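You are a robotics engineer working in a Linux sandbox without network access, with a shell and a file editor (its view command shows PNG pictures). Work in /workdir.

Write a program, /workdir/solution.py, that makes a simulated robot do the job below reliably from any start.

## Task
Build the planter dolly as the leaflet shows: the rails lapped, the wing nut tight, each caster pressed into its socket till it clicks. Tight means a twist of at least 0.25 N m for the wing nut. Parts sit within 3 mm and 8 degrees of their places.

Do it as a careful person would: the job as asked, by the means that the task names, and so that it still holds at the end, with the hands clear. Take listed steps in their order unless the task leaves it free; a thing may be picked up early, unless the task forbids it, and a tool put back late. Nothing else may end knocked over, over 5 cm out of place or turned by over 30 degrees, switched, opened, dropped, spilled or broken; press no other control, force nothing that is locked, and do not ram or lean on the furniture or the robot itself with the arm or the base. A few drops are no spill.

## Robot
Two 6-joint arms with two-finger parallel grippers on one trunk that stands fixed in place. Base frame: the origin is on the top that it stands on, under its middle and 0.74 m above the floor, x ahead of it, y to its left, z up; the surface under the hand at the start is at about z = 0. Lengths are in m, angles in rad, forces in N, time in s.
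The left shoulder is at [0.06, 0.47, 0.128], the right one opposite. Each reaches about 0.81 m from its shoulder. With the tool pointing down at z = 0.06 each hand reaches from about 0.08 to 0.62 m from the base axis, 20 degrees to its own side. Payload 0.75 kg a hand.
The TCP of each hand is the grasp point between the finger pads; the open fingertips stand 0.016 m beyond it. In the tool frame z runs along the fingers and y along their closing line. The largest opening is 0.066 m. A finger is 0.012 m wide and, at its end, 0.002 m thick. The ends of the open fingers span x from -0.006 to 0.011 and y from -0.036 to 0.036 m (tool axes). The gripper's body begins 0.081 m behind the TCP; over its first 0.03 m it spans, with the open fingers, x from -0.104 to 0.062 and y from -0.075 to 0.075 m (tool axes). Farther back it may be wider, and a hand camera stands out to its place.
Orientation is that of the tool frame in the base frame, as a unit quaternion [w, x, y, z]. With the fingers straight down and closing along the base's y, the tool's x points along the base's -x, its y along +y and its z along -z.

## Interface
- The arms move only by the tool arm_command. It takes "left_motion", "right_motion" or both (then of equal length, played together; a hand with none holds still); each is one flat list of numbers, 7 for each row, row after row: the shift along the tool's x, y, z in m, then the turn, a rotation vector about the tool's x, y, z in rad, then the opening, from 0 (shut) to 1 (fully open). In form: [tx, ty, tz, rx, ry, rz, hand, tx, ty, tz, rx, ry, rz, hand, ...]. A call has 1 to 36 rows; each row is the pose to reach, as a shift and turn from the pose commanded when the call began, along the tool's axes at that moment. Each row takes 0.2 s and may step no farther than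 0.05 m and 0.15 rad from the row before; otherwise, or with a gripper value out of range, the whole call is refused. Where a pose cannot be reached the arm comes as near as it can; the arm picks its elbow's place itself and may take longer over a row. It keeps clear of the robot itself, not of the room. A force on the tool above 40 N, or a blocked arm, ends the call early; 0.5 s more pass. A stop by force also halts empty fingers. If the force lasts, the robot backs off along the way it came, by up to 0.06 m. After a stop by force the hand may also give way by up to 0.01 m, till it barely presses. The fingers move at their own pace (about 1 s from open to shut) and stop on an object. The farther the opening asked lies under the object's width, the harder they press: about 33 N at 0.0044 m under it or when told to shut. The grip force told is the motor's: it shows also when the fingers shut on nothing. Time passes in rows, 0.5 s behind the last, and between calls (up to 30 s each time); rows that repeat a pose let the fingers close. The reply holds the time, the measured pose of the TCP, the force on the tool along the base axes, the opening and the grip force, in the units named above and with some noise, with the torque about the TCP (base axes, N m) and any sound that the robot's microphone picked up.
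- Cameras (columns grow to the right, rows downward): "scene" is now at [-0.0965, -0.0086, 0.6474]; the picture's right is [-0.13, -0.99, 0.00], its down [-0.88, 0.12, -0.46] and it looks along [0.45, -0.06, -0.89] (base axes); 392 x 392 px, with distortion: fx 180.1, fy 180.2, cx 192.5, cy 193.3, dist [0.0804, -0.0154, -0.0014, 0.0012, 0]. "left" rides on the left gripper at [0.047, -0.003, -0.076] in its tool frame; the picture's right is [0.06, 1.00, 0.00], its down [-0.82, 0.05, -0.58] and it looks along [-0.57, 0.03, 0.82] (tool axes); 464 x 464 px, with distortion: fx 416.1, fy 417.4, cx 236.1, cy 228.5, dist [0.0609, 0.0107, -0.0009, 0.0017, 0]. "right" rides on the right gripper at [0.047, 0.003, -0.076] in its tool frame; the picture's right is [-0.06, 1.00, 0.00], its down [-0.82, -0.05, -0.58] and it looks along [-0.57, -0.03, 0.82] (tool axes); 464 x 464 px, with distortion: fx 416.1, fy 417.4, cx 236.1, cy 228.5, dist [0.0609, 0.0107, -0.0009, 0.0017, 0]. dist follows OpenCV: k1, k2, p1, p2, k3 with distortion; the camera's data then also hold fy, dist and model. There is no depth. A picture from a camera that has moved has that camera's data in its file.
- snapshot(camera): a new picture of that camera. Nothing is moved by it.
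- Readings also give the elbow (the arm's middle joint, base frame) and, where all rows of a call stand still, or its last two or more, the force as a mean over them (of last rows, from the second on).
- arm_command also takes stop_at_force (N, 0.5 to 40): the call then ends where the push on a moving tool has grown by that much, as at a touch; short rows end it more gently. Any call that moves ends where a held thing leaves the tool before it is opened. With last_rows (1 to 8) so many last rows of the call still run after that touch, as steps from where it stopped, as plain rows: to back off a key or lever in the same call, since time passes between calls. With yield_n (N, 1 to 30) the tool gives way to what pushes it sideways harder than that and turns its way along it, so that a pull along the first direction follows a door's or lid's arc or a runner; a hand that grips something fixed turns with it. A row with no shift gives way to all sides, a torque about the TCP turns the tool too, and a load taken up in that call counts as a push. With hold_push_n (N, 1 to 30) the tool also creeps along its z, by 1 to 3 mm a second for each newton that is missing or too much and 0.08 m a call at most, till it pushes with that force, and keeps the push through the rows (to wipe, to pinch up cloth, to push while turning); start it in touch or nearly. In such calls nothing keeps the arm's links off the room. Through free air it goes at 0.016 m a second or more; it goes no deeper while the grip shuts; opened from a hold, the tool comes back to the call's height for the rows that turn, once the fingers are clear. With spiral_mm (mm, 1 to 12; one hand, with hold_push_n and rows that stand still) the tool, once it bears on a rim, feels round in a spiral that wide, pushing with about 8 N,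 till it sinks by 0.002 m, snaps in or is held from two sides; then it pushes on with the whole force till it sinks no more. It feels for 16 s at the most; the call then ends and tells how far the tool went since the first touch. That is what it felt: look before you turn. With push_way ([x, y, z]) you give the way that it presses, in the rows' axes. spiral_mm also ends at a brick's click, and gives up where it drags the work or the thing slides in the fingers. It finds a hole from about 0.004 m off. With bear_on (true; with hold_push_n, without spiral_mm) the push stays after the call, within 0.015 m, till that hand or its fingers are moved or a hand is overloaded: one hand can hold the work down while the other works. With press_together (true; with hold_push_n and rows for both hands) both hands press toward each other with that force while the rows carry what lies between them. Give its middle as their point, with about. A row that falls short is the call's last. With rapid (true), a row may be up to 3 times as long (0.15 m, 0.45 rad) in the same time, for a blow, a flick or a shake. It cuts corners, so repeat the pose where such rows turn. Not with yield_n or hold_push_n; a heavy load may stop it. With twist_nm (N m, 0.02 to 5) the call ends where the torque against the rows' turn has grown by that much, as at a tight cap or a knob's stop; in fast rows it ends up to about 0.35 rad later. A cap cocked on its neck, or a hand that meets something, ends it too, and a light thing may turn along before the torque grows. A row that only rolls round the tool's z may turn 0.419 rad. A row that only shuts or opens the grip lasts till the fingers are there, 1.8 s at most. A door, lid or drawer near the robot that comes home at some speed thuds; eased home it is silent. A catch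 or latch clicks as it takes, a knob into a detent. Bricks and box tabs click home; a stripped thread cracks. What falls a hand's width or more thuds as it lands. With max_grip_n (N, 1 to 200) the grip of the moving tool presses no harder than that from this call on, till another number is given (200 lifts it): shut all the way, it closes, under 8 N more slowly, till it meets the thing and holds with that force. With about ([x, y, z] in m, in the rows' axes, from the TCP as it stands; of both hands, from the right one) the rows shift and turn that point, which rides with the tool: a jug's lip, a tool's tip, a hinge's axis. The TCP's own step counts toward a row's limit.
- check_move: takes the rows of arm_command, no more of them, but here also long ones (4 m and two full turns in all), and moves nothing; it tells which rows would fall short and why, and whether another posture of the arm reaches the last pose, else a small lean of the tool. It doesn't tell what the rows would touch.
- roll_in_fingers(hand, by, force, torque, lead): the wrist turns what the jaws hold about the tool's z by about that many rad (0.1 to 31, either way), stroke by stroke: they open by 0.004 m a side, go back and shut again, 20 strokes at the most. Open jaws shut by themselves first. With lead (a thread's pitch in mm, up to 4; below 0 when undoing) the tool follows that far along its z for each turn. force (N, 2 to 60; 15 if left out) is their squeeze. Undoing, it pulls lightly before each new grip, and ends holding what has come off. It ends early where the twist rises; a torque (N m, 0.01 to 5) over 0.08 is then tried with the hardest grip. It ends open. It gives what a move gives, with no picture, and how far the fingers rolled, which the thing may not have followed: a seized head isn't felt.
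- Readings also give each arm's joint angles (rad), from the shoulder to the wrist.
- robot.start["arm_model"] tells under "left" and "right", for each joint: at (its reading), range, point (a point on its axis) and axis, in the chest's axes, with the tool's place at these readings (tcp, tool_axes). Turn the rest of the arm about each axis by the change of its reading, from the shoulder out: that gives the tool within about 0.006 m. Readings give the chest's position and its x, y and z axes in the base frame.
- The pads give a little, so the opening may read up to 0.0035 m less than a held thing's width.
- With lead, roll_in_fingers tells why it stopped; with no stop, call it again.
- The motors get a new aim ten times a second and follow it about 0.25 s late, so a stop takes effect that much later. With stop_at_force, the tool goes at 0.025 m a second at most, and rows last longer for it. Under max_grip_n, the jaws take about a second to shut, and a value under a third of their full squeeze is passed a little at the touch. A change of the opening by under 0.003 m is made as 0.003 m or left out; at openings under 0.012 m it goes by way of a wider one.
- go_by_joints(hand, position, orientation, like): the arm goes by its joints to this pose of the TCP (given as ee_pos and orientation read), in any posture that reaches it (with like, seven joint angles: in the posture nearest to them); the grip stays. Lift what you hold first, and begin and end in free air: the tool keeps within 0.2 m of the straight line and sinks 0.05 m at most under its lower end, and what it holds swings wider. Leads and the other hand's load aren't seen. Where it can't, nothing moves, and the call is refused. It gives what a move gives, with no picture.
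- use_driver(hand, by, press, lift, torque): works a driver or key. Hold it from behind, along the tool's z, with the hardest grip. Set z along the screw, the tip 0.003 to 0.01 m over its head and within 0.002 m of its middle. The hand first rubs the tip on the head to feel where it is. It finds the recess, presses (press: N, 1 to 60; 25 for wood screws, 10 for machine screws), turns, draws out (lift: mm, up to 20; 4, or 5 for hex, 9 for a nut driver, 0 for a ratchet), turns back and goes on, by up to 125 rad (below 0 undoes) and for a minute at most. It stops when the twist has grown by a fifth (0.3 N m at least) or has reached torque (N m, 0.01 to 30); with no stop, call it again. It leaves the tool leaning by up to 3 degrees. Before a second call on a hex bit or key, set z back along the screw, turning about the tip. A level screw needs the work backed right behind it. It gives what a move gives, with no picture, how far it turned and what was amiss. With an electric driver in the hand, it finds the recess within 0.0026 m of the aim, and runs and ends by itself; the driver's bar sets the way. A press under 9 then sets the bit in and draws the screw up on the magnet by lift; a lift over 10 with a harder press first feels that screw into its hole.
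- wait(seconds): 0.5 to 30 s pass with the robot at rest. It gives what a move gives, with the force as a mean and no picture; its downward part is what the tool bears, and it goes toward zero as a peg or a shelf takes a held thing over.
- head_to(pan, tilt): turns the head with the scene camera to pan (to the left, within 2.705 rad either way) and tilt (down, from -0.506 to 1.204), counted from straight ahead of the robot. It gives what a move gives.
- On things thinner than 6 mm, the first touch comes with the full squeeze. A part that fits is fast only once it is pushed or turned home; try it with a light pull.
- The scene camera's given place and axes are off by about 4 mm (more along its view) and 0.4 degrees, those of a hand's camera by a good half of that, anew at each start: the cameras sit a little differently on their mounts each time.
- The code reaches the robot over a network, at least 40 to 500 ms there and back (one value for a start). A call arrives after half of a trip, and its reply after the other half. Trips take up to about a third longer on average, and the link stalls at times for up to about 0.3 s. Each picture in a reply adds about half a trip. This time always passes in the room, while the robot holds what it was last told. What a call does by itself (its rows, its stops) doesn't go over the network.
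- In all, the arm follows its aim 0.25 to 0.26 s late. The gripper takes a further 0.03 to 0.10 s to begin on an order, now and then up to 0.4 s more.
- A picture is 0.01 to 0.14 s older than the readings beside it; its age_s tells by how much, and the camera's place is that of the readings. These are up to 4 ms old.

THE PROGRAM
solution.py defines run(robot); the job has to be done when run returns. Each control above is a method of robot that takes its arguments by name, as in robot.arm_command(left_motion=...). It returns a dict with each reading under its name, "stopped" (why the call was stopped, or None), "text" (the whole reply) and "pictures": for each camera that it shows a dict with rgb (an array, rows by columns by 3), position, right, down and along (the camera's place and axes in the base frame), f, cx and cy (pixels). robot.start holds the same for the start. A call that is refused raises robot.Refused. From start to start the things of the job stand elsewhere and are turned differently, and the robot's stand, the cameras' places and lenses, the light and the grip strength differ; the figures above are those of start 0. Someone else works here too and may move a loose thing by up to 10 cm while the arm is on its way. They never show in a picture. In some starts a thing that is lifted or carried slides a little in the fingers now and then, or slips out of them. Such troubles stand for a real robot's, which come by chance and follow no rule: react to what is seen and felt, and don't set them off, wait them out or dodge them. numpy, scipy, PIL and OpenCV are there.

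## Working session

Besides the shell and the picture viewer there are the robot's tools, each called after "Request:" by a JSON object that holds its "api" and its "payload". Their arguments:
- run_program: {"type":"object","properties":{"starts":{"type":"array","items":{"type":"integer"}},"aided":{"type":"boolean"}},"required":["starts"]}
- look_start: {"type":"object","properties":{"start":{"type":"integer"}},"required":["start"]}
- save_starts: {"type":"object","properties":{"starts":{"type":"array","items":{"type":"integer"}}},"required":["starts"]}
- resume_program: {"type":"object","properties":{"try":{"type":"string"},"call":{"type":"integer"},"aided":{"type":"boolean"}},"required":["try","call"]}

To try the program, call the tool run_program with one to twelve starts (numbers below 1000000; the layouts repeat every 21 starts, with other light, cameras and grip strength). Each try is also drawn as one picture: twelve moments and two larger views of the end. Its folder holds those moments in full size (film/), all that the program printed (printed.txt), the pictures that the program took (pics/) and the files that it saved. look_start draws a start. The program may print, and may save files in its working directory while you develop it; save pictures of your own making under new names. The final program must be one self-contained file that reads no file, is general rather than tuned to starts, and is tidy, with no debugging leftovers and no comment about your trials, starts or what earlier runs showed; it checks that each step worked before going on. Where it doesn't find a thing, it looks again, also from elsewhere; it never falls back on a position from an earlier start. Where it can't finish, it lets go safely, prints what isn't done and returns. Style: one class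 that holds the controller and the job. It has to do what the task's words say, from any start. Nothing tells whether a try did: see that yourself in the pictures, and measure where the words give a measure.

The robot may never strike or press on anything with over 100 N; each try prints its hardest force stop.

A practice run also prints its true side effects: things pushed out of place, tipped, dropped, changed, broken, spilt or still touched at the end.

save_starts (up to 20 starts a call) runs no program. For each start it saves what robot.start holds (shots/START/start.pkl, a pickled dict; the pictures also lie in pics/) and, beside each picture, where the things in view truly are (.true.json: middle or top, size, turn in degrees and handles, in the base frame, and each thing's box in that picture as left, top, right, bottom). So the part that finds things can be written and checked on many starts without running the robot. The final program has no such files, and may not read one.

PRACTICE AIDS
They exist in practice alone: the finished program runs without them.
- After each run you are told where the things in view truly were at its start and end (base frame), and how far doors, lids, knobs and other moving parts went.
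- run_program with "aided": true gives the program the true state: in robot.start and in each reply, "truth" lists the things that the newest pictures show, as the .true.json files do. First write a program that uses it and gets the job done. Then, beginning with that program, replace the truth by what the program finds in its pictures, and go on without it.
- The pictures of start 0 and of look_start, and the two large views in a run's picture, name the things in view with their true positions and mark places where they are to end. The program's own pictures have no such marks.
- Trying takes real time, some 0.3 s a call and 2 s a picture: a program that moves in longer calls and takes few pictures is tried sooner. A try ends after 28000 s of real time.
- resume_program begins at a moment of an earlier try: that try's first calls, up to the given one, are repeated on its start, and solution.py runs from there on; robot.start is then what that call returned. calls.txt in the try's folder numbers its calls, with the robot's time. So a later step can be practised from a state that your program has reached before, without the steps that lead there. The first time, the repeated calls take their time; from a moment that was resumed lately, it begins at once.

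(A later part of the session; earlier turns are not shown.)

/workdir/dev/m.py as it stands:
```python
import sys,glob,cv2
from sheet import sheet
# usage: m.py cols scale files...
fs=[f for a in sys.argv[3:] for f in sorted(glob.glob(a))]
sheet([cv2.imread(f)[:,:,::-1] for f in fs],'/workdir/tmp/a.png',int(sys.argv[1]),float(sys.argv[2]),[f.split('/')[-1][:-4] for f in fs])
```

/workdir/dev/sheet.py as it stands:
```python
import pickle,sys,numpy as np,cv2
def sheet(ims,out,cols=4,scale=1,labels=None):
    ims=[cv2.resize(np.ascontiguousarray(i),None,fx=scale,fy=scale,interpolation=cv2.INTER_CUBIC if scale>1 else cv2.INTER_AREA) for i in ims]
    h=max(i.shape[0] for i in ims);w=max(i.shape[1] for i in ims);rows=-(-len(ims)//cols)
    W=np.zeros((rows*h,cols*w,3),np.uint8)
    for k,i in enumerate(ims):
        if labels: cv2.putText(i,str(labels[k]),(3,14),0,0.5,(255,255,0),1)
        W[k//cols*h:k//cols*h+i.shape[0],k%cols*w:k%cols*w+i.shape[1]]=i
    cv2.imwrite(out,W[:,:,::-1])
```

```bash
cd /workdir; cat src/70_plan.py src/80_hands.py
```

```text
    # ------------------------------------------------------------ planning

    def rooms(self, without=(), added=()):
        """Height maps widened by ever smaller margins, each with what it costs to need no more than that."""
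        heights = np.maximum(self.terrain(without), height_map(added))
        return [(widened(heights, margin * MM), cost) for margin, cost in ((12, 0), (7, 0.6), (3.5, 2.5))]

    def stance(self, hand, pose, grasp, rooms, backing):
        """Cost and joint angles for taking up this tool pose with open jaws, coming from backing; None if it cannot."""
        if pose[2, 2] > -0.55:
            return None
        q, before = (self.joints(hand, shifted(pose, share * backing), 0.02) for share in (0, 1))
        if q is None or before is None or np.abs(q - before).max() > 1:
            return None
        points = apply(pose, gripper_points(min(grasp.width + 2 * JAW_GAP, 66 * MM)))
        for heights, cost in rooms:
            if all(headroom(heights, points + share * backing) > 1.4 * MM for share in (0, 0.3, 0.6, 1)):
                return cost + max(strain(q), strain(before)) + 4 * (1 + pose[2, 2]), q
        return None

    def stances(self, poses, grasps, rooms, picking, hands=HANDS):
        """The ways to hold a part in one of these poses, cheapest first."""
        found = []
        for grasp, pose in itertools.product(grasps, poses):
            tool = pose @ grasp.pose if picking else shifted(pose @ grasp.pose, UP * grasp.early)
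            for hand in hands if tool[2, 2] < -0.55 and abs(tool[2, 1]) < 0.45 else ():
                way = self.stance(hand, tool, grasp, rooms, -tool[:3, 2] * BACK_OFF if picking else UP * HOVER)
                if way:
                    found.append(Record(hand=hand, grasp=grasp, pose=pose, q=way[1],
                                        cost=way[0] + grasp.cost / 2 + self.mishaps[hand, id(grasp)]))
        return sorted(found, key=lambda way: way.cost)

    @staticmethod
    def paired(picks, places):
        """The cheapest pick and place that use the same hand and grasp; None if there are none."""
        pairs = [(pick, place) for pick in picks for place in places
                 if pick.hand == place.hand and pick.grasp is place.grasp]
        return min(pairs, key=lambda p: p[0].cost + p[1].cost + 0.15 * np.abs(p[0].q - p[1].q).max(), default=None)

    def free_spots(self, item, towards, teams):
        """Places on the table where a part may be put down for a while, best first; a hand of each team is to reach them."""
        taken = self.terrain([item]) > 0
        if self.site is not None:
            taken |= height_map(self.rails()) > 0
        spots = np.mgrid[0.1:0.52:0.03, self.area[0, 1] + 0.1:self.area[1, 1] - 0.1:0.03].reshape(2, -1).T
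        spare = free_room(taken)[cell_of(spots)] - min(item.kind.shape.radius, 0.05)
        cost = (np.linalg.norm(spots - middle_of(item)[:2], axis=1) + np.linalg.norm(spots - towards[:2], axis=1)
                + 12 * np.maximum(0.06 - spare, 0))
        for team in filter(None, teams):
            reach = np.min([np.linalg.norm(spots - SHOULDER[hand][:2], axis=1) for hand in team], axis=0)
            cost += np.interp(reach, (0, 0.3, 0.5, 0.6, 0.7), (0.6, 0, 0, 0.2, 1.5))
        return [spots[k] for k in np.argsort(cost) if spare[k] > 0.02], widened(np.uint8(taken), 0.018)

    def layovers(self, item, towards, *teams):
        """Groups of resting poses for a part, one group for each free spot."""
        spots, taken = self.free_spots(item, towards, teams)
        for spot in spots:
            poses = []
            for way in item.kind.rests[:2 if item.kind is NUT else 3]:
                middle = apply(way.pose, item.kind.shape.middle) * [1, 1, 0]
                poses += [turn @ shifted(way.pose, -middle) for turn in spun(frame(place=(*spot, 0)), 12)]
            yield [pose for pose in poses if not taken[cell_of(apply(pose, item.kind.shape.skin))].any()]

    def first_legs(self, picks, pose, rooms):
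        """The cheapest of these picks with the place that puts the part down in this pose; None if there is none."""
        return self.paired(picks, [way for pick in picks
                                   for way in self.stances([pose], [pick.grasp], rooms, False, [pick.hand])])

    def onward(self, item, pose, places, rooms):
        """The cheapest of these places with the pick that takes the part from this pose; None if there is none."""
        poses = spun(pose, 12 if abs(pose[2, 2]) > 0.9 else 4) if item.kind is SOCKET else [pose]
        return self.paired([way for place in places
                            for way in self.stances(poses, [place.grasp], rooms, True, [place.hand])], places)

    def via_layover(self, item, picks, places, layovers, rooms, limit):
        """The pick and place that begin the cheapest way by a layover to one of the places, if it costs under limit."""
        best, finds = None, 0
        for poses in layovers if places else ():
            if limit < picks[0].cost + places[0].cost + LAYOVER_COST + 3 or finds > 5:
                break
            for pose in poses:
                there = self.first_legs(picks, pose, rooms)
                onward = there and self.onward(item, pose, places, rooms)
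                if onward and sum(way.cost for way in there + onward) + LAYOVER_COST < limit:
                    best, limit = there, sum(way.cost for way in there + onward) + LAYOVER_COST
            finds += limit < math.inf
        return best

    def plan(self, item, goals, grasps, aside):
        """A pick and a place that bring a part to one of the goals, else to where it can better be taken from.

        Returns the pick, the place, and whether that place is a goal; None if there is no way.
        """
        rooms, usual = self.rooms([item]), GRASPS[item.kind.name]
        picks = self.stances(same_looking(item), usual if grasps is None else usual + grasps, rooms, True)
        places = self.stances(goals, grasps or usual, rooms, False)
        if item.kind in (SOCKET, CASTER):
            places = [way for way in places if (way.pose @ way.grasp.pose @ self.arms[way.hand].mount)[2, 2] < -0.6]
        if not picks or not (places or aside):
            return None
        direct = None if aside else self.paired(picks, places)
        limit = direct[0].cost + direct[1].cost if direct else math.inf
        picks, places = one_of_each(picks), one_of_each(places)
        teams = ({way.hand for way in ways} for ways in (picks, places))
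        layovers = list(itertools.islice(self.layovers(item, goals[0][:3, 3], *teams), 60))
        for _ in range(3):
            legs = self.via_layover(item, picks, places, layovers, rooms, limit)
            if aside and not legs:
                legs = next(filter(None, (self.first_legs(picks, pose, rooms) for pose in sum(layovers, []))), None)
            if legs or direct:
                return (*legs, False) if legs else (*direct, True)
            stepping = [pose for pose in sum(layovers[::6], []) if self.onward(item, pose, places, rooms)]
            places = one_of_each(self.stances(stepping, usual, rooms, False))
        return None

    def sweeps(self, item):
        """The ways for the fingertips to push a part along the table: (cost, hand, first pose, last pose)."""
        around, room = self.rooms(), free_room(self.terrain([item]))
        beside = self.rooms([item] + [other for other in self.things if other.kind in SMALL_PARTS and not other.built])
        points, middle = apply(item.pose, item.kind.shape.skin), middle_of(item)
        for way in spun(frame(place=(*middle[:2], max(points[:, 2].min(), 0) + 5 * MM))):
            ahead, local = way[:3, 0], apply(inverse(way), points)
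            touch = local[np.abs(local[:, 1]) < 9 * MM, 0].min(initial=0)
            gaps = np.array([room[cell_of(points + ahead * SWEEP * share)] for share in (0.3, 0.6, 1)])
            merit = 100 * min(gaps[-1].min(), 0.03) - 60 * (gaps == 0).mean()
            merit -= 10 * max(np.linalg.norm(middle + ahead * SWEEP - self.site[:3, 3]), 0.25)
            for hand, grasp in itertools.product(HANDS, SWEEPS):
                start, end = (shifted(way @ grasp.pose, ahead * (touch + by)) for by in (-25 * MM, SWEEP))
                ways = (self.stance(hand, start, grasp, around, UP * HOVER),
                        self.stance(hand, end, grasp, beside, (start - end)[:3, 3]))
                if all(ways):
                    yield (ways[0][0] + ways[1][0]) / 2 + grasp.cost - merit, hand, start, end

    def sites(self):
        """Poses for the bolt rail at which the whole dolly has room and is in reach, best first."""
        rail = self.first(BOLT_RAIL)
        grid = np.mgrid[0.14:0.44:0.01, -0.36:0.37:0.01, 0:math.pi:5 * DEG].reshape(3, -1).T
        grid = np.r_[[[*rail.pose[:2, 3], heading(rail.pose)]], grid]
        along = np.linspace(-0.135, 0.135, 13)[:, None]
        way = np.c_[np.cos(grid[:, 2]), np.sin(grid[:, 2])][:, None]
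        bolt, cross = (grid[:, None, :2] + along * axis for axis in (way, way[..., ::-1] * [-1, 1]))

        def gap(things, points):
            return free_room(height_map(things))[cell_of(points)].min(1) - 26 * MM

        both = np.concatenate([bolt, cross], axis=1)
        fixed = gap([item for item in self.things if item.kind.name not in GRASPS] + self.robot_parts, both)
        reach = np.min([np.linalg.norm(both[:, [0, 6, 12, 13, 25]] - SHOULDER[hand][:2], axis=2) for hand in HANDS], 0)
        cost = 40 * np.maximum(0.035 - fixed, 0) + 25 * np.maximum(reach - 0.52, 0).sum(1) + 0.8
        cost += 2.0 * (gap([self.first(CROSS_RAIL)], bolt) < SITE_MARGIN)
        for item in self.things:
            if item.kind.name in GRASPS:
                spans = [np.maximum(np.linalg.norm(grid[:, :2] - SHOULDER[hand][:2], axis=1),
                                    np.linalg.norm((middle_of(item) - SHOULDER[hand])[:2]) - 0.05) for hand in HANDS]
                cost += np.interp(np.minimum(*spans), [0.56, 0.64], [0, 0.7])
            if item.kind in SMALL_PARTS:
                cost += np.interp(gap([item], both), [SITE_MARGIN, SITE_MARGIN + MM, 0.08], [0.7, 0.25, 0])
        from_mast = np.linalg.norm(both, axis=2).min(1)
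        cost += 40 * np.maximum(0.17 - from_mast, 0)
        cost[0] -= 0.8
        usable = (fixed > 0.012) & (from_mast > 0.125) & (reach.max(1) < 0.575) & (reach[:, 1] < 0.56) & (reach.min(1) > 0.2)
        usable &= (both[..., 1] > self.area[0, 1] + 0.04).all(1) & (both[..., 1] < self.area[1, 1] - 0.04).all(1)
        return [frame(rz(grid[k, 2]), (*grid[k, :2], 0)) for k in np.argsort(cost) if usable[k]][:400]

    def first(self, of_kind):
        return next((item for item in self.things if item.kind is of_kind), None)

    # ------------------------------------------------------------ picking and placing

    def reachable(self, hand, pose):
        q = self.joints(hand, pose, -0.03)
        if q is None:
            raise RuntimeError(f'the {hand} arm does not reach that far')
        return q

    def pick(self, item, way):
        """Takes a part the planned way, having seen that it is still there."""
        hand, grasp, arm = way.hand, way.grasp, self.arms[way.hand]
        label = inverse(item.pose) @ way.pose

        def aim(back):
            return item.pose @ label @ grasp.pose @ frame(place=(0, 0, -back))

        self.mishaps[hand, id(grasp)] += 1
        arm.opening = opening_for(grasp.width + 2 * JAW_GAP)
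        self.travel(hand, self.reachable(hand, aim(BACK_OFF)))
        self.confirm(item, self.look(hand))
        self.glide(hand, aim(16 * MM))
        self.settle(hand, grasp.spot, apply(aim(16 * MM), grasp.spot), 2 * MM, 2)
        self.glide(hand, aim(3 * MM))
        item.pose = item.pose @ label
        self.shut_on(hand, item, grasp, 0.9 * MM)
        self.mishaps[hand, id(grasp)] -= 1

    def shut_on(self, hand, item, grasp, tolerance):
        """Centres the open jaws on a part and shuts them."""
        arm = self.arms[hand]
        if self.settle(hand, grasp.spot, apply(item.pose @ grasp.pose, grasp.spot), tolerance) > 5 * MM:
            raise RuntimeError(f'the fingers do not get round the {item.kind.name}')
        self.set_jaws(hand, 0)
        self.note('shut', hand, to_twist(inverse(item.pose @ grasp.pose) @ self.tool(hand)), arm.width * 1000)
        if abs(arm.width - grasp.width) > GRIP_TOLERANCE:
            raise RuntimeError(f'the fingers missed the {item.kind.name}')
        arm.held, arm.grasp, arm.grip = item, grasp, inverse(self.tool(hand)) @ item.pose
        arm.grip[1, 3] -= apply(arm.grip @ grasp.pose, grasp.spot)[1]

    def hover(self, hand, goal, lift):
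        """The tool pose that holds the part this high over its goal."""
        return shifted(goal @ inverse(self.arms[hand].grip), UP * lift)

    def let_go(self, hand, height=HOVER):
        """Opens the jaws and draws the hand straight up."""
        arm = self.arms[hand]
        arm.held = None
        self.set_jaws(hand, arm.width + 2 * JAW_GAP)
        self.lift(hand, height)

    def lift(self, hand, height):
        points = self.moving_points(hand)
        path = self.raised(hand, self.arms[hand].q, apply(self.tool(hand), points)[:, 2].min() + height, points)
        if path and len(path) > 1:
            self.follow(hand, path[1:])

    def put_down(self, hand, goal):
        """Sets the held part down on a level top."""
        arm, item = self.arms[hand], self.arms[hand].held
        self.travel(hand, self.reachable(hand, self.hover(hand, goal, HOVER)))
        self.check_grip(hand, self.look(hand))
        self.glide(hand, self.hover(hand, goal, 10 * MM))
        self.glide(hand, self.hover(hand, goal, 3 * MM))
        self.settle(hand, arm.grip[:3, 3], goal[:3, 3], 1.0 * MM, 2)
        self.note('down', hand, to_twist(inverse(goal) @ self.tool(hand) @ arm.grip))
        item.pose = shifted(goal, (self.tool(hand) @ arm.grip - goal)[:3, 3] * [1, 1, 0])
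        self.let_go(hand)

    def fetch(self, items, goals, grasps=None):
        """Gets one of these parts into a hand so that it can go to one of the goals; returns that hand and goal."""
        for _ in range(5):
            item, (pick, place, direct) = self.first_plan(items, goals, grasps)
            self.pick(item, pick)
            if direct:
                return place.hand, place.pose
            self.put_down(place.hand, place.pose)
            items = [item]
        raise RuntimeError(f'no good hold on the {item.kind.name} was found')

    def first_plan(self, items, goals, grasps=None, aside=False):
        """The first of these parts that can be moved, with its plan. If none can, one is swept to another spot."""
        for item in items:
            legs = self.plan(item, goals, grasps, aside)
            if legs:
                return item, legs
        self.dislodge(items[0])
        raise RuntimeError(f'there was no way to move the {items[0].kind.name} from where it lay')

    def dislodge(self, item):
        """Pushes a part a little way out from where the fingers cannot get round it."""
        for _, hand, start, end in sorted(self.sweeps(item), key=lambda sweep: sweep[0])[:1]:
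            self.arms[hand].opening = opening_for(8 * MM)
            self.travel(hand, self.reachable(hand, shifted(start, UP * HOVER)))
            self.glide(hand, shifted(start, UP * 6 * MM))
            self.settle(hand, np.zeros(3), start[:3, 3], 1.5 * MM, 2)
            self.glide(hand, end, stride=5 * MM)
            self.lift(hand, HOVER)

    # ------------------------------------------------------------ fitting parts together

    def line_up(self, hand, base, seat, way_in):
        """Looks at the held part and at its seat on the base, from a pose that shows both; returns the seat's pose."""
        goal = base.pose @ seat
        over = self.hover(hand, goal, way_in.travel + HOVER)
        mouth = frame(place=apply(goal, way_in.tip) + UP * way_in.travel)
        ring = np.array([apply(turn, (radius * MM, 0, 2 * MM)) for turn in spun(mouth, 12) for radius in (10, 20)])
        ahead, left = unit(np.cross(over[:3, 1], UP)), over[:3, 1]
        options = [self.joints(hand, shifted(over, x * ahead + y * left + z * UP)) for x in np.arange(-3, 4) * 0.02
                   for y in (0, *both_ways(0.04, 0.06, 0.08)) for z in (0, 0.03)]
        options = self.free_poses(hand, [q for q in options if q is not None], 8 * MM)
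        self.travel(hand, min(options, default=self.reachable(hand, over), key=lambda q: 2.5 * apart(
            self.tool(hand, q), over)[0] - self.visible_share(hand, q, ring, base)))
        view = self.look(hand)
        self.check_grip(hand, view)
        seen = self.confirm(base, view, mouth[:3, 3])
        return shifted(base.pose @ seat, UP * (apply(seen @ inverse(base.pose), mouth[:3, 3]) - mouth[:3, 3]))

    def descend(self, hand, point, start, distance):
        """Lowers a point of the tool from over start, till that far below it or till a light touch stops it.

        Round about start it hardly sinks while it is off the line. Returns how far below start it has got.
        """
        offset, lead = apply(self.tool(hand), point) - start, 0
        while -offset[2] < distance - 0.5 * MM and lead < 14 * MM and not self.reply['stopped']:
            depth = -offset[2]
            astray = abs(depth) < 3 * MM and distance > 0 and np.linalg.norm(offset[:2]) > 0.8 * MM
            step = 0.7 * MM if astray else min(3 * MM, distance + MM - depth)
            if depth < 4 * MM:
                offset = self.nudge(hand, point, start - UP * (depth + step), stride=2 * MM, slack=CREEP)
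                offset[2] -= depth + step
            else:
                self.glide(hand, shifted(self.tool(hand), -UP * step), stride=2 * MM)
                offset = apply(self.tool(hand), point) - start
            short = depth + step + offset[2]
            lead = max(lead + short, 0) if short > 0.3 * step else 0
            self.note('feed', offset * 1000, np.array(self.reply[f'{hand}_contact_force']), lead * 1000)
            if short > 0.5 * step and lead > 2.5 * MM and self.reply[f'{hand}_contact_force'][2] > TOUCH_FORCE:
                break
        self.ease(hand, min(lead, 7 * MM) + MM)
        return -offset[2]

    def feed(self, hand, goal, way_in):
        """Lowers the held part into its seat as far as it slides with a light touch; returns how far it is in."""
        tip = apply(self.arms[hand].grip, way_in.tip)
        mouth = apply(goal, way_in.tip) + UP * way_in.travel
        for gap in (25 * MM, 10 * MM):
            self.glide(hand, self.hover(hand, goal, way_in.travel + gap))
        self.nudge(hand, tip, mouth + UP * 7 * MM)
        self.settle(hand, tip, mouth + UP * 4 * MM, 0.7 * MM, 4)
        return self.descend(hand, tip, mouth, way_in.travel)

    def insert(self, hand, base, goal):
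        """Enters the held part into its seat, looking anew and trying round about if it lands on the rim."""
        item, seat = self.arms[hand].held, inverse(base.pose) @ goal
        way_in = ENTRIES[item.kind.name]
        for x, y, turn in RETRIES:
            goal = self.line_up(hand, base, seat, way_in) @ frame(rz(turn * DEG))
            depth = self.feed(hand, shifted(goal, rz(heading(self.tool(hand))) @ [x * MM, y * MM, 0]), way_in)
            self.note('insert', item.kind.name, x, y, depth * 1000, (goal - base.pose @ seat)[2, 3] * 1000)
            if depth > way_in.safe:
                item.built, item.pose = True, base.pose @ seat
                return depth
        raise RuntimeError(f'the {item.kind.name} does not go in')

    def press(self, item):
        """Presses a part with the fingertips, harder and harder; True once it is down, or has clicked if it is a caster."""
        ways = self.stances([shifted(item.pose, UP * 16 * MM)], PRESSES[item.kind.name], self.rooms([item]), True)
        if not ways:
            raise RuntimeError(f'there is no room to press the {item.kind.name}')
        hand, grasp, arm = ways[0].hand, ways[0].grasp, self.arms[ways[0].hand]
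        self.mishaps[hand, id(grasp)] += 1
        aim = item.pose @ grasp.pose
        arm.opening = opening_for(40 * MM)
        self.travel(hand, self.reachable(hand, shifted(aim, UP * HOVER)))
        top = apply(aim, grasp.spot)
        shown = self.lapped() if item.kind is CROSS_RAIL else item
        seen = self.located(shown, self.look(hand), SEATED_SPREAD, top, swing=0.5 if item.kind is CASTER else 0.1)
        if seen is None:
            raise RuntimeError(f'the {item.kind.name} is not in its seat')
        aside = (apply(seen @ inverse(shown.pose), top) - top) * [1, 1, 0]
        top, arm.opening = top + aside, opening_for(grasp.width)
        self.glide(hand, shifted(aim, aside + UP * 22 * MM))
        self.settle(hand, grasp.spot, top + UP * 17 * MM, 1.2 * MM, 3)
        self.descend(hand, grasp.spot, top, 0)
        for force in range(10, 32, 3) if item.kind is CASTER else range(7, 20, 3):
            self.bear(hand, force)
            height = (apply(self.tool(hand), grasp.spot) - top)[2]
            home = self.clicked if item.kind is CASTER else abs(height) < SEAT_TOLERANCE
            self.note('press', force, (apply(self.tool(hand), grasp.spot) - top) * 1000, np.array(self.reply[f'{hand}_contact_force']), self.clicked, bool(self.reply['stopped']))
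            if home or self.reply['stopped'] or height < -2 * SEAT_TOLERANCE:
                break
        self.lift(hand, HOVER)
        self.mishaps[hand, id(grasp)] -= home
        return home
```

```bash
cd /workdir; cat src/85_nut.py src/90_job.py; cat dev/hook.py dev/devrun.py dev/rp.py dev/ed.py
```

```text
    # ------------------------------------------------------------ the wing nut

    def regrip_nut(self, hand, nut, home):
        """Opens the jaws, turns the wrist back, sees where nut and dolly are now, and takes the nut again."""
        arm = self.arms[hand]
        nut.pose = frame(rz(heading(self.tool(hand) @ arm.grip)), nut.pose[:3, 3])
        arm.held = None
        self.relax(hand)
        self.set_jaws(hand, NUT_SWING)
        sunk = (nut.pose @ arm.grasp.pose - self.tool(hand))[2, 3]
        if sunk > 2 * MM:
            self.glide(hand, shifted(self.tool(hand), UP * sunk))
        starts = [(self.joints(hand, nut.pose @ grasp.pose, -0.03), grasp) for grasp in NUT_TURNING]
        starts = [(q, grasp) for q, grasp in starts if q is not None]
        if not starts:
            raise RuntimeError(f'the {hand} arm does not reach the wing nut')
        q, grasp = min(starts, key=lambda start: start[0][5])
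        self.follow(hand, [q])
        view = self.look(hand)
        self.confirm(self.lapped(), view, nut.pose[:3, 3], 0.5)
        seen = self.located(nut, view, (0.0003, 0.0003, 0.002, 0.001, 0.001, 0.2), stray=0, swing=0.6)
        if seen is not None:
            nut.pose = frame(rz(heading(seen)), (*nut.pose[:2, 3], max((seen[2, 3] + nut.pose[2, 3]) / 2, RAIL_TOP)))
        homeward = np.clip((home - nut.pose[:3, 3]) * [0.2, 0.2, 0], -0.7 * MM, 0.7 * MM)
        self.shut_on(hand, thing(NUT, shifted(nut.pose, homeward)), grasp, 1.3 * MM)

    def stroke(self, hand, nut, readings):
        """Turns the nut as far as the wrist goes, in short steps where it bites; True once the twist shows it tight.

        The hand bears down meanwhile, so that the dolly does not turn along. The readings so far tell the
        wrist's own friction.
        """
        arm, twists, wary = self.arms[hand], [0.0], 0
        while arm.q[5] < STROKE_END + (0.2 if wary else -0.05) and self.tool(hand)[2, 3] - FINGERTIP > RAIL_TOP + 1.5 * MM:
            begun = arm.q[5]
            if wary:
                self.bear(hand, 13, 0.05)
            else:
                stride = 0.06 if nut.pose[2, 3] < RAIL_TOP + 3.5 * MM else 0.3
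                self.bear(hand, 7, min(27 * stride, STROKE_END - begun), stride, twist_nm=0.12)
            nut.pose[2, 3] = max(nut.pose[2, 3] - NUT_PITCH * (arm.q[5] - begun) / (2 * math.pi), RAIL_TOP)
            readings.append(self.reply[f'{hand}_moment'][2])
            twists.append(readings[-1] - np.clip(np.median(readings), 0.05, 0.25))
            self.note('stroke', arm.q[5], self.tool(hand)[:3, 3] * 1000, nut.pose[2, 3] * 1000, twists[-1], arm.width * 1000)
            wary = 2 if self.reply['stopped'] or twists[-1] > 0.13 else max(wary - 1, 0)
            if min(twists[-2:]) > NUT_TWIST or min(twists[-5:]) > 0.75 * NUT_TWIST:
                return True
        return False

    def tighten(self, nut):
        """Runs the nut down the bolt by half turns, and tightens it."""
        hand = next((hand for hand, arm in self.arms.items() if arm.held), None)
        if hand is None:
            ways = self.stances([nut.pose], NUT_TURNING, self.rooms([nut]), True)
            if not ways:
                raise RuntimeError('there is no room to turn the wing nut')
            hand = ways[0].hand
            self.pick(nut, ways[0])
        home, readings = nut.pose[:3, 3].copy(), [0.08] * 9
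        for _ in range(24):
            if self.stroke(hand, nut, readings):
                break
            self.regrip_nut(hand, nut, home)
        else:
            raise RuntimeError('the wing nut does not get tight')
        nut.pose = frame(rz(heading(self.tool(hand) @ self.arms[hand].grip)), nut.pose[:3, 3])
        self.relax(hand)
        self.let_go(hand)
        if nut.pose[2, 3] > RAIL_TOP + 2.5 * MM:
            raise RuntimeError('the wing nut is stuck above the rail')

    # ------------------------------------------------------------ the job

    def rails(self):
        """Both rails, where they are or are to be on the dolly."""
        bolt, cross = (self.first(of_kind) for of_kind in RAILS)
        bolt = bolt if bolt.built else thing(BOLT_RAIL, self.site)
        return [bolt, cross if cross.built else thing(CROSS_RAIL, bolt.pose @ LAPPED)]

    def lapped(self):
        """Both rails as one thing."""
        return Record(kind=FRAME, pose=self.first(BOLT_RAIL).pose, built=True, done=True)

    def seats(self, of_kind):
        """The free places for parts of a kind, each with the part that it lies on."""
        rails = self.rails()
        if of_kind is CROSS_RAIL:
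            return [(rails[0], pose) for pose in spun(rails[1].pose, 2)]
        if of_kind is NUT:
            return [(rails[0], pose) for pose in spun(shifted(rails[0].pose, UP * RAIL_TOP), 12)]
        places = [(rail, rail.pose @ frame(place=(x, 0, RAIL_TOP - SOCKET_NECK)))
                  for rail in rails for x in (-HOLE_SPAN, HOLE_SPAN)]
        if of_kind is CASTER:
            sockets = self.parts(SOCKET, True) or [thing(SOCKET, pose) for _, pose in places]
            places = [(socket, shifted(socket.pose, UP * SOCKET_HEIGHT)) for socket in sockets]
        return [(base, turned) for base, pose in places for turned in spun(pose)
                if all(apart(item.pose, pose)[0] > 0.05 for item in self.parts(of_kind, True))]

    def parts(self, of_kind, built):
        """The parts of a kind that are on the dolly, or are not; the nearest to it first."""
        parts = [item for item in self.things if item.kind is of_kind and item.built == built]
        return sorted(parts, key=lambda item: np.linalg.norm(middle_of(item) - self.site[:3, 3]))

    def choose_site(self):
        rooms = self.rooms([item for item in self.things if item.kind.name in GRASPS])
        for self.site in self.sites():
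            wanted = [(spun(rail.pose, 2), GRASPS[rail.kind.name]) for rail in self.rails()]
            wanted += [([pose], NUT_TURNING) for _, pose in self.seats(NUT)[:6]]
            wanted += [([pose], PRESSES[CASTER.name]) for _, pose in self.seats(CASTER)[::24]]
            if all(self.stances(poses, grasps, rooms, False) for poses, grasps in wanted):
                return
        raise RuntimeError('there is no room for the dolly')

    def clear_site(self, rail):
        """Moves aside the loose parts that lie where this rail is to go, or that the dolly would shut in."""
        kept = widened(height_map([rail]), SITE_MARGIN - 4 * MM)
        dolly = self.rails() + [thing(CASTER, pose) for _, pose in self.seats(CASTER)[::6]]
        for item in self.things:
            if item.kind.name not in GRASPS or item.built or item.kind is rail.kind:
                continue
            in_the_way = kept[cell_of(apply(item.pose, item.kind.shape.skin))].any()
            if not in_the_way and item.kind not in RAILS:
                before, after = (self.stances(same_looking(item), GRASPS[item.kind.name], self.rooms([item], added), True)
                                 for added in ([], dolly if item.kind is CASTER else dolly[:2]))
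                in_the_way = before and (not after or after[0].cost > before[0].cost + 3)
            if in_the_way:
                goals = [pose for _, pose in self.seats(item.kind)]
                _, (pick, place, _) = self.first_plan([item], goals, aside=True)
                self.pick(item, pick)
                self.put_down(place.hand, place.pose)

    def lay_bolt_rail(self):
        rail = self.first(BOLT_RAIL)
        self.choose_site()
        self.clear_site(self.rails()[0])
        if apart(rail.pose, self.site)[0] > 2 * MM or abs(wrap(heading(rail.pose) - heading(self.site), math.pi)) > DEG:
            self.put_down(*self.fetch([rail], spun(self.site, 2)))
        rail.built = True

    def stand_up_nut(self, nut):
        """Sets the nut upright on a rail, where the fingers can take it from above."""
        spots = [rail.pose @ frame(place=(x, 0, RAIL_TOP)) for rail in self.rails() for x in (-0.07, 0.07)]
        rooms = self.rooms([nut])
        goals = [pose for spot in spots for pose in spun(spot, 12) if self.stances([pose], NUT_TURNING, rooms, True)]
        if not goals:
            raise RuntimeError('there is no room to stand the wing nut up')
        self.put_down(*self.fetch([nut], goals))

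    def mount(self, of_kind):
        """Takes a loose part of this kind and enters it into a free seat."""
        items = self.parts(of_kind, False)
        if not items:
            raise RuntimeError(f'a {of_kind.name} is missing')
        if of_kind is CROSS_RAIL:
            self.clear_site(self.rails()[1])
        if of_kind is NUT and items[0].pose[2, 2] < 0.9:
            self.stand_up_nut(items[0])
        seats = [(base, inverse(base.pose) @ pose, pose) for base, pose in self.seats(of_kind)]
        hand, goal = self.fetch(items, [pose for *_, pose in seats], NUT_TURNING if of_kind is NUT else None)
        base, seat, _ = next(entry for entry in seats if entry[2] is goal)
        item, self.clicked = self.arms[hand].held, False
        depth = self.insert(hand, base, base.pose @ seat)
        if of_kind is NUT:
            item.pose[2, 3] = BOLT_TOP - depth
        else:
            item.done = of_kind is SOCKET and depth > SOCKET_NECK - SEAT_TOLERANCE
            self.let_go(hand)

    def fasten(self, item):
        """Makes a part that sits on the dolly fast, and checks that it is home."""
        if item.kind is NUT:
            self.tighten(item)
            item.done = True
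            if not self.find_dolly(self.views_of(item.pose[:3, 3], 0.33, 0)):
                raise RuntimeError('the dolly is not where it was')
        elif not (item.kind is CASTER and self.clicked) and not self.press(item):
            item.built = item.kind is CASTER
            raise RuntimeError(f'the {item.kind.name} is not home in its seat')
        item.done = True

    def advance(self):
        """Does the next step of the leaflet; False if there is none left."""
        if not self.first(BOLT_RAIL).built:
            self.lay_bolt_rail()
            return True
        for of_kind in STEPS:
            for item in self.parts(of_kind, True):
                if not item.done:
                    self.fasten(item)
                    return True
            if len(self.parts(of_kind, True)) < of_kind.count:
                self.mount(of_kind)
                return True
        return False

    def free_hands(self):
        """Puts down what a hand still holds, and lifts the hands clear."""
        for hand, arm in self.arms.items():
            if arm.held and not arm.held.built:
                rooms = self.rooms()
                layovers = itertools.islice(self.layovers(arm.held, self.site[:3, 3], [hand]), 80)
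                ways = (way for poses in layovers for way in self.stances(poses, [arm.grasp], rooms, False, [hand]))
                with suppress(RuntimeError, StopIteration):
                    self.put_down(hand, next(ways).pose)
            if self.tool(hand)[2, 3] < 0.15:
                self.let_go(hand, 0.1)

    def build(self):
        """The whole job. After a setback the table is surveyed anew, and the work goes on from what is there."""
        troubles, setbacks = (RuntimeError, self.robot.Refused), Counter()
        while max(setbacks.values(), default=0) < SETBACKS:
            try:
                self.survey()
                while self.advance():
                    pass
                break
            except troubles as trouble:
                print(f'Setback: {trouble}')
                setbacks[sum(item.done for item in self.things)] += 1
                with suppress(*troubles):
                    self.free_hands()
        for hand in HANDS:
            with suppress(*troubles):
                self.park(hand)
        counts = {k.name: k.count - sum(item.kind is k and item.done for item in self.things) for k in STEPS}
        undone = ', '.join(f'{count} x {name}' for name, count in counts.items() if count)
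        print(f'Not fitted: {undone}' if undone else 'The dolly is built.')


def run(robot):
    DollyBuilder(robot).build()
import glob,pickle,time,os
def load(extra=''):
    g={}
    src=''.join(open(f).read() for f in sorted(glob.glob('/workdir/src/*.py')))
    open('/workdir/tmp/all.py','w').write(src)
    exec(compile(src,'/workdir/tmp/all.py','exec'),g);return g
def slim(v):
    from types import SimpleNamespace as R
    return R(**{k:x for k,x in vars(v).items() if k in('rgb','f','centre','pinhole','pose','free','hand','mount','q','tool')})
"""dev harness: checkpoints, overlays, logging"""
import sys,time,pickle,os,io,traceback
sys.path.insert(0,'/workdir/dev')
import hook
G=hook.load();globals().update(G)
np.set_printoptions(precision=2,suppress=True,linewidth=200)
def registry():
    R={}
    for n,v in G.items():
        if isinstance(v,Record) and hasattr(v,'shape'): R['k:'+v.name]=v
        if isinstance(v,list) and v and isinstance(v[0],Record) and hasattr(v[0],'spot'):
            for i,g in enumerate(v): R[f'{n}:{i}']=g
    for n,l in GRASPS.items():
        for i,g in enumerate(l): R[f'g:{n}:{i}']=g
    return R
REG=registry();IDS={id(v):k for k,v in REG.items() if k.startswith('k:')}
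class P(pickle.Pickler):
    def persistent_id(s,o): return IDS.get(id(o))
class U(pickle.Unpickler):
    def persistent_load(s,k): return REG[k]
def dump(o,f): P(open(f,'wb')).dump(o)
def undump(f): return U(open(f,'rb')).load()
class Proxy:
    def __init__(s,robot,n=0): s.r=robot;s.n=n;s.start=robot.start;s.Refused=robot.Refused;s.log=open('replies.txt','w');s.truth=None
    def __getattr__(s,name):
        f=getattr(s.r,name)
        def call(**k):
            s.n+=1
            r=f(**k)
            if r.get('truth'): s.truth=r['truth']
            opt={a:b for a,b in k.items() if 'motion' not in a}
            rows=[len(b)//7 for a,b in k.items() if 'motion' in a]
            if name!='snapshot': s.log.write(f'#{s.n} {name} {rows} {opt}\n{r.get("text")}\n');s.log.flush()
            return r
        return call
def fmt(x):
    if isinstance(x,np.ndarray) and x.shape==(6,): return '[%s mm %s deg]'%((x[:3]*1000).round(1),(x[3:]/DEG).round(1))
    if isinstance(x,float): return '%.3f'%x
    return str(x)
def overlay(view,pairs,scale=2):
    im=cv2.resize(view.rgb,None,fx=scale,fy=scale,interpolation=cv2.INTER_CUBIC)
    for model,pose,col in pairs:
        for p in edge_samples(model,pose,view,(),6).pixels: cv2.circle(im,tuple(int(round(v)) for v in (p+.5)*scale-.5),1,col,-1)
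    return im
class Dev(DollyBuilder):
    def say(s,*a):
        line=' '.join([f'#{s.robot.n}',*[fmt(x) for x in a]]);open('detail.txt','a').write(line+'\n')
        if a[0] not in s.quiet: print(line,flush=True)
    quiet=('settle','feed','sighted','held','shut','down','stroke')
    def note(s,what,*a):
        if what in('sighted','held'):
            item,view,found,extra=a
            before=item.pose if what=='sighted' else view.tool@s.arms[view.hand].grip
            d=np.r_[apply(found.pose,item.kind.shape.middle)-apply(before,item.kind.shape.middle),to_twist(found.pose@inverse(before))[3:]]
            s.say(what,item.kind.name,'score %.2f/%.2f seen %.0f'%(found.score,found.weakest,found.seen),extra,*([d] if what=='sighted' else []))
            name=f'v{s.robot.n:03d}_{what}'
            cv2.imwrite(name+'.jpg',overlay(view,[(item.kind.shape,before,(255,0,0)),(item.kind.shape,found.pose,(0,255,0))])[:,:,::-1])
            dump((hook.slim(view),item.kind,before,found.pose,[thing(o.kind,o.pose) for o in s.things if o is not item],s.arms[view.hand].width),name+'.pkl')
        else: s.say(what,*a)
    def ck(s,label=''):
        dump({k:v for k,v in vars(s).items() if k!='robot'},f'ck{s.robot.n}.pkl');s.say('CK',label,'t=%.0f'%s.reply['time_s'])
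    def status(s,hand,label=''):
        r=s.reply;s.say(label,(s.tool(hand)[:3,3]*1000).round(1),'F',np.array(r[hand+'_contact_force']),'M',np.array(r[hand+'_moment']),'w %.1f'%(r[hand+'_width']*1000),r['stopped'] or '')
    def shot(s,hand,name=None):
        v=s.look(hand);cv2.imwrite(name or f'v{s.robot.n:03d}_shot.jpg',cv2.resize(v.rgb,None,fx=2,fy=2,interpolation=cv2.INTER_CUBIC)[:,:,::-1]);return v
def begin(robot,ck=None):
    if ck is None:
        b=Dev(Proxy(robot))
        for a in b.arms.values(): a.given_mount=a.mount
        return b
    b=Dev.__new__(Dev);vars(b).update(undump('/workdir/runs/'+ck));b.robot=Proxy(robot,int(ck.split('/ck')[1][:-4]));b.mishaps=Counter();[vars(a).setdefault('tints',[]) for a in b.arms.values()];vars(b).setdefault('clicked',False);vars(b).setdefault('walls',walls(b.area[:,1]));return b
def full(robot,ck=None,until=None):
    b=begin(robot,ck);adv=lambda:DollyBuilder.advance(b);sur=lambda:DollyBuilder.survey(b)
    def advance():
        r=adv();b.ck();return r and not (until and b.first(until).done)
    def survey():
        if ck and not b.robot.__dict__.get('once'): b.robot.once=1;return
        try: sur()
        finally: b.say('survey',[(i.kind.name[:3],(middle_of(i)*1000).round().astype(int).tolist()) for i in b.things])
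        b.ck()
    Dev.advance=lambda s:advance();Dev.survey=lambda s:survey()
    b.quiet=Dev.quiet+('CK','press','survey','insert')
    b.build();b.say('END t=%.0f cpu=%.0f'%(b.reply['time_s'],time.process_time()))
    return b
def rearm(b,run):
    a=undump(f'/workdir/runs/{run}/arms.pkl')
    for h in HANDS:
        for k in('given_mount','mount','correction','base'): setattr(b.arms[h],k,getattr(a[h],k))
def butter(p,most=4):
    """practice only: let go of carried things now and then"""
    rng=np.random.default_rng(int(os.getcwd().split('start')[-1].split('/')[0])+int(time.time())%1000 if 'start' in os.getcwd() else None);S=Record(armed=False,n=0)
    def pick(s,item,way):
        DollyBuilder.pick(s,item,way);S.armed=rng.random()<p and S.n<most
    def send(s,hand,poses,**o):
        arm=s.arms[hand]
        if S.armed and arm.held and len(poses)>4:
            S.armed=False;S.n+=1;k=int(rng.integers(2,len(poses)-1));wide=opening_for(arm.width+.012)
            rows=[float(v) for i,pose in enumerate(poses[:k+3]) for v in (*to_twist(pose),wide if i>=k else arm.opening)]
            s.read(s.robot.arm_command(**{f'{hand}_motion':rows}));arm.play=np.zeros(6);s.say('DROP',arm.held.kind.name,s.tool(hand)[:3,3]*1000);poses=[np.eye(4)];o={}
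        DollyBuilder.send(s,hand,poses,**o)
    Dev.pick=pick;Dev.send=send
"""offline replay of a run's pictures"""
import sys,re,json,glob;sys.path.insert(0,'/workdir/dev')
from devrun import *
from sheet import sheet
def replies(run):
    R={};n=None
    for line in open(f'/workdir/runs/{run}/replies.txt'):
        m=re.match(r'#(\d+) ',line)
        if m: n=int(m[1]);R[n]={'stopped':None};continue
        k,_,v=line.partition(': ')
        try: R[n][k]=json.loads(v)
        except Exception: R[n][k]=v.strip()
    return R
def picture(f):
    d=json.load(open(f));d['rgb']=cv2.imread(f[:-5]+'.png')[:,:,::-1].copy();return d
def views(b,run,lo,hi):
    R=replies(run);out=[]
    fs=sorted([f for f in glob.glob(f'/workdir/runs/{run}/pics/*.json') if '/000_' not in f],key=lambda f:int(f.split('/')[-1].split('_')[0]))
    ns=[int(l.split()[0]) for l in open(f'/workdir/runs/{run}/calls.txt') if 'snapshot' in l][-len(fs):]
    for n,f in zip(ns,fs):
        hand=f.split('/')[-1][:-5].split('_')[1]
        if lo<=n<=hi and hand in HANDS and n>0:
            r=R[max(k for k in R if k<n)];b.robot=Record(n=n,wait=lambda seconds:r,snapshot=lambda camera:dict(pictures={hand:picture(f)}));v=b.look(hand);v.n=n;out.append(v)
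    return out
def state(ck):
    b=Dev.__new__(Dev);vars(b).update(undump('/workdir/runs/'+ck));b.robot=Record(n=0);b.note=lambda *a:None;[vars(a).setdefault('tints',[]) for a in b.arms.values()];vars(b).setdefault('walls',walls(b.area[:,1]));return b
def fresh(run):
    """calibrate anew from the run's first scan"""
    R=replies(run);st=dict(pictures={h:picture(f'/workdir/runs/{run}/pics/000_{h}.json') for h in HANDS})
    s=int(run.split('start')[1]);old=undump(sorted(glob.glob(f'/workdir/runs/{run}/ck*.pkl'),key=lambda f:int(f.split('ck')[-1][:-4]))[0])
    b=Dev.__new__(Dev);vars(b).update(old);b.note=lambda *a:None;b.clicked=False
    for h,a in b.arms.items(): a.mount=getattr(a,'given_mount',a.mount);a.correction=np.zeros(18);a.base=np.eye(4);a.tints=[]
    V=views(b,run,1,50)[:22];ok=b.calibrate(V);return b,V,old
def sub(p,*pairs):
    p='/workdir/src/'+p;s=open(p).read()
    for a,b in pairs:
        assert a in s,(p,a)
        s=s.replace(a,b)
    open(p,'w').write(s)
```

```bash
cd /workdir; cat runs/048_start13/printed.txt | head -60; ls runs/048_start13 | head -50; cat dev/h6.py
```

```text
#81 DROP cross rail [252.54 -61.04 139.36]
Setback: the cross rail slipped out of the fingers
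Setback: the cross rail is not where it was
Setback: the cross rail is not where it was
Setback: the cross rail is not where it was
Setback: the cross rail is not where it was
Setback: the cross rail is not where it was
Setback: the cross rail is not where it was
Setback: the cross rail is not where it was
Not fitted: 1 x cross rail, 1 x wing nut, 4 x socket, 4 x caster
#605 END t=1339 cpu=188
calls.txt
ck152.pkl
ck226.pkl
ck300.pkl
ck374.pkl
ck448.pkl
ck523.pkl
ck597.pkl
ck71.pkl
detail.txt
film
film.png
pics
printed.txt
replies.txt
solution.py
v075_sighted.jpg
v075_sighted.pkl
v156_sighted.jpg
v156_sighted.pkl
v229_sighted.jpg
v229_sighted.pkl
v304_sighted.jpg
v304_sighted.pkl
v377_sighted.jpg
v377_sighted.pkl
v452_sighted.jpg
v452_sighted.pkl
v527_sighted.jpg
v527_sighted.pkl
v601_sighted.jpg
v601_sighted.pkl
from rp import *
b=state('../tmp/ck389.pkl');n=b.first(NUT);print(middle_of(n),b.site[:3,3])
t=time.time();S=sorted(b.sweeps(n),key=lambda s:s[0]);print(len(S),time.time()-t)
for s in S[:8]: print(round(s[0],1),s[1],s[2][:3,3],s[3][:3,3],s[2][:3,2])
around,beside=b.rooms(),b.rooms([n])
for way in spun(frame(place=(*middle_of(n)[:2],.005)),8):
    for g in SWEEPS[:2]:
        p=shifted(way@g.pose,-way[:3,0]*.04);pts=apply(p,gripper_points(.014))
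        print(way[:2,0],b.joints('right',p) is not None,[round(headroom(h,pts)*1000,1) for h,_ in around])
```

```bash
cd /workdir; cat runs/048_start13/detail.txt | cut -c1-420; python3 dev/m.py 3 0.5 runs/048_start13/v156_sighted.jpg runs/048_start13/v229_sighted.jpg runs/048_start13/v304_sighted.jpg runs/048_start13/v377_sighted.jpg runs/048_start13/v452_sighted.jpg runs/048_start13/v527_sighted.jpg
```

```text
#71 survey [('lea', [623, -118, 133]), ('bol', [299, -24, 20]), ('cro', [153, 167, 13]), ('soc', [235, 271, 13]), ('cas', [270, -309, 17]), ('cas', [165, -269, 18]), ('soc', [400, 163, 16]), ('soc', [299, 345, 16]), ('soc', [308, 239, 16]), ('soc', [472, 287, 16]), ('cas', [71, -251, 14]), ('cas', [387, -371, 13]), ('cas', [34, -128, 13]), ('cas', [402, -263, 13]), ('win', [151, -136, 8])]
#71 CK  t=137
#71 CK  t=137
#75 sighted cross rail score 0.83/0.77 seen 222 0.998 [[-0.1  0.3  0.2] mm [ 0. -0. -0.] deg]
#78 settle [-0.53  1.88 -2.21]
#79 settle [0.61 0.1  0.02]
#80 shut left [[-1.   0.3 -0.9] mm [-0.2  0.2  0.2] deg] 44.700
#81 DROP cross rail [252.54 -61.04 139.36]
#152 survey [('lea', [621, -98, 132]), ('cas', [270, -309, 18]), ('soc', [236, 271, 13]), ('cas', [165, -269, 18]), ('bol', [299, -24, 20]), ('cro', [260, 20, 13]), ('soc', [308, 238, 16]), ('soc', [472, 286, 16]), ('soc', [400, 164, 16]), ('soc', [299, 346, 15]), ('cas', [387, -371, 13]), ('cas', [71, -251, 14]), ('cas', [34, -127, 13]), ('cas', [402, -262, 13]), ('win', [151, -135, 8])]
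#152 CK  t=320
#156 sighted cross rail score 0.33/0.01 seen 242 0.999 [[ 13.3 -17.3   0. ] mm [0.  0.  1.8] deg]
#226 survey [('lea', [624, -121, 132]), ('cas', [270, -310, 18]), ('soc', [236, 271, 13]), ('cas', [166, -269, 18]), ('bol', [300, -24, 19]), ('cro', [260, 21, 14]), ('soc', [308, 239, 16]), ('soc', [300, 345, 16]), ('soc', [400, 164, 16]), ('soc', [472, 286, 15]), ('cas', [387, -371, 14]), ('cas', [71, -251, 14]), ('cas', [35, -127, 14]), ('cas', [402, -263, 14]), ('win', [152, -136, 9])]
#226 CK  t=479
#229 sighted cross rail score 0.28/0.04 seen 232 0.904 [[-12.1   4.6   0.1] mm [ 0.   0.  -0.8] deg]
#300 survey [('lea', [622, -105, 132]), ('soc', [235, 271, 13]), ('cas', [270, -309, 18]), ('cas', [165, -269, 18]), ('bol', [299, -24, 19]), ('cro', [260, 20, 14]), ('soc', [472, 286, 16]), ('soc', [299, 345, 16]), ('soc', [307, 239, 16]), ('soc', [400, 163, 16]), ('cas', [387, -371, 14]), ('cas', [70, -251, 14]), ('cas', [34, -128, 13]), ('cas', [402, -262, 13]), ('win', [151, -136, 9])]
#300 CK  t=639
#304 sighted cross rail score 0.33/0.01 seen 237 0.999 [[ 11.1 -12.6  -0. ] mm [-0.  -0.   2.3] deg]
#374 survey [('lea', [621, -98, 133]), ('cas', [270, -310, 18]), ('soc', [236, 271, 13]), ('cas', [165, -268, 18]), ('bol', [299, -24, 20]), ('cro', [261, 21, 14]), ('soc', [472, 286, 16]), ('soc', [400, 164, 16]), ('soc', [300, 345, 16]), ('soc', [308, 239, 16]), ('cas', [387, -371, 13]), ('cas', [71, -251, 14]), ('cas', [34, -127, 13]), ('cas', [402, -263, 14]), ('win', [151, -136, 9])]
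#374 CK  t=806
#377 sighted cross rail score 0.32/0.03 seen 224 0.999 [[1.8 2.2 0.1] mm [0.  0.  1.6] deg]
#448 survey [('lea', [621, -100, 133]), ('cas', [270, -309, 18]), ('soc', [235, 271, 13]), ('cas', [165, -269, 19]), ('bol', [299, -24, 20]), ('cro', [261, 21, 14]), ('soc', [472, 286, 15]), ('soc', [308, 239, 16]), ('soc', [400, 164, 16]), ('soc', [299, 346, 16]), ('cas', [387, -371, 13]), ('cas', [71, -251, 14]), ('cas', [34, -127, 13]), ('cas', [402, -262, 13]), ('win', [151, -135, 8])]
#448 CK  t=967
#452 sighted cross rail score 0.32/0.01 seen 237 0.998 [[ 6.3 -7.9  0. ] mm [0.  0.  1.1] deg]
#523 survey [('lea', [621, -99, 133]), ('cas', [270, -310, 18]), ('soc', [235, 271, 13]), ('cas', [165, -269, 18]), ('bol', [299, -24, 20]), ('cro', [262, 20, 14]), ('soc', [299, 346, 16]), ('soc', [472, 286, 15]), ('soc', [308, 238, 16]), ('soc', [400, 164, 16]), ('cas', [387, -371, 13]), ('cas', [70, -250, 15]), ('cas', [34, -128, 14]), ('cas', [402, -263, 13]), ('win', [151, -135, 8])]
#523 CK  t=1133
#527 sighted cross rail score 0.32/0.01 seen 237 0.998 [[ 7.6 -9.3 -0. ] mm [-0.   0.   1.5] deg]
#597 survey [('lea', [622, -98, 133]), ('soc', [235, 271, 13]), ('cas', [270, -310, 18]), ('cas', [165, -269, 18]), ('bol', [299, -24, 20]), ('cro', [261, 20, 15]), ('soc', [472, 286, 16]), ('soc', [308, 238, 16]), ('soc', [299, 346, 16]), ('soc', [400, 164, 16]), ('cas', [387, -372, 14]), ('cas', [34, -127, 13]), ('cas', [71, -250, 14]), ('cas', [402, -263, 14]), ('win', [151, -135, 8])]
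#597 CK  t=1300
#601 sighted cross rail score 0.34/0.02 seen 235 0.999 [[  9.9 -12.7   0. ] mm [0.  0.  1.1] deg]
#605 END t=1339 cpu=188
```

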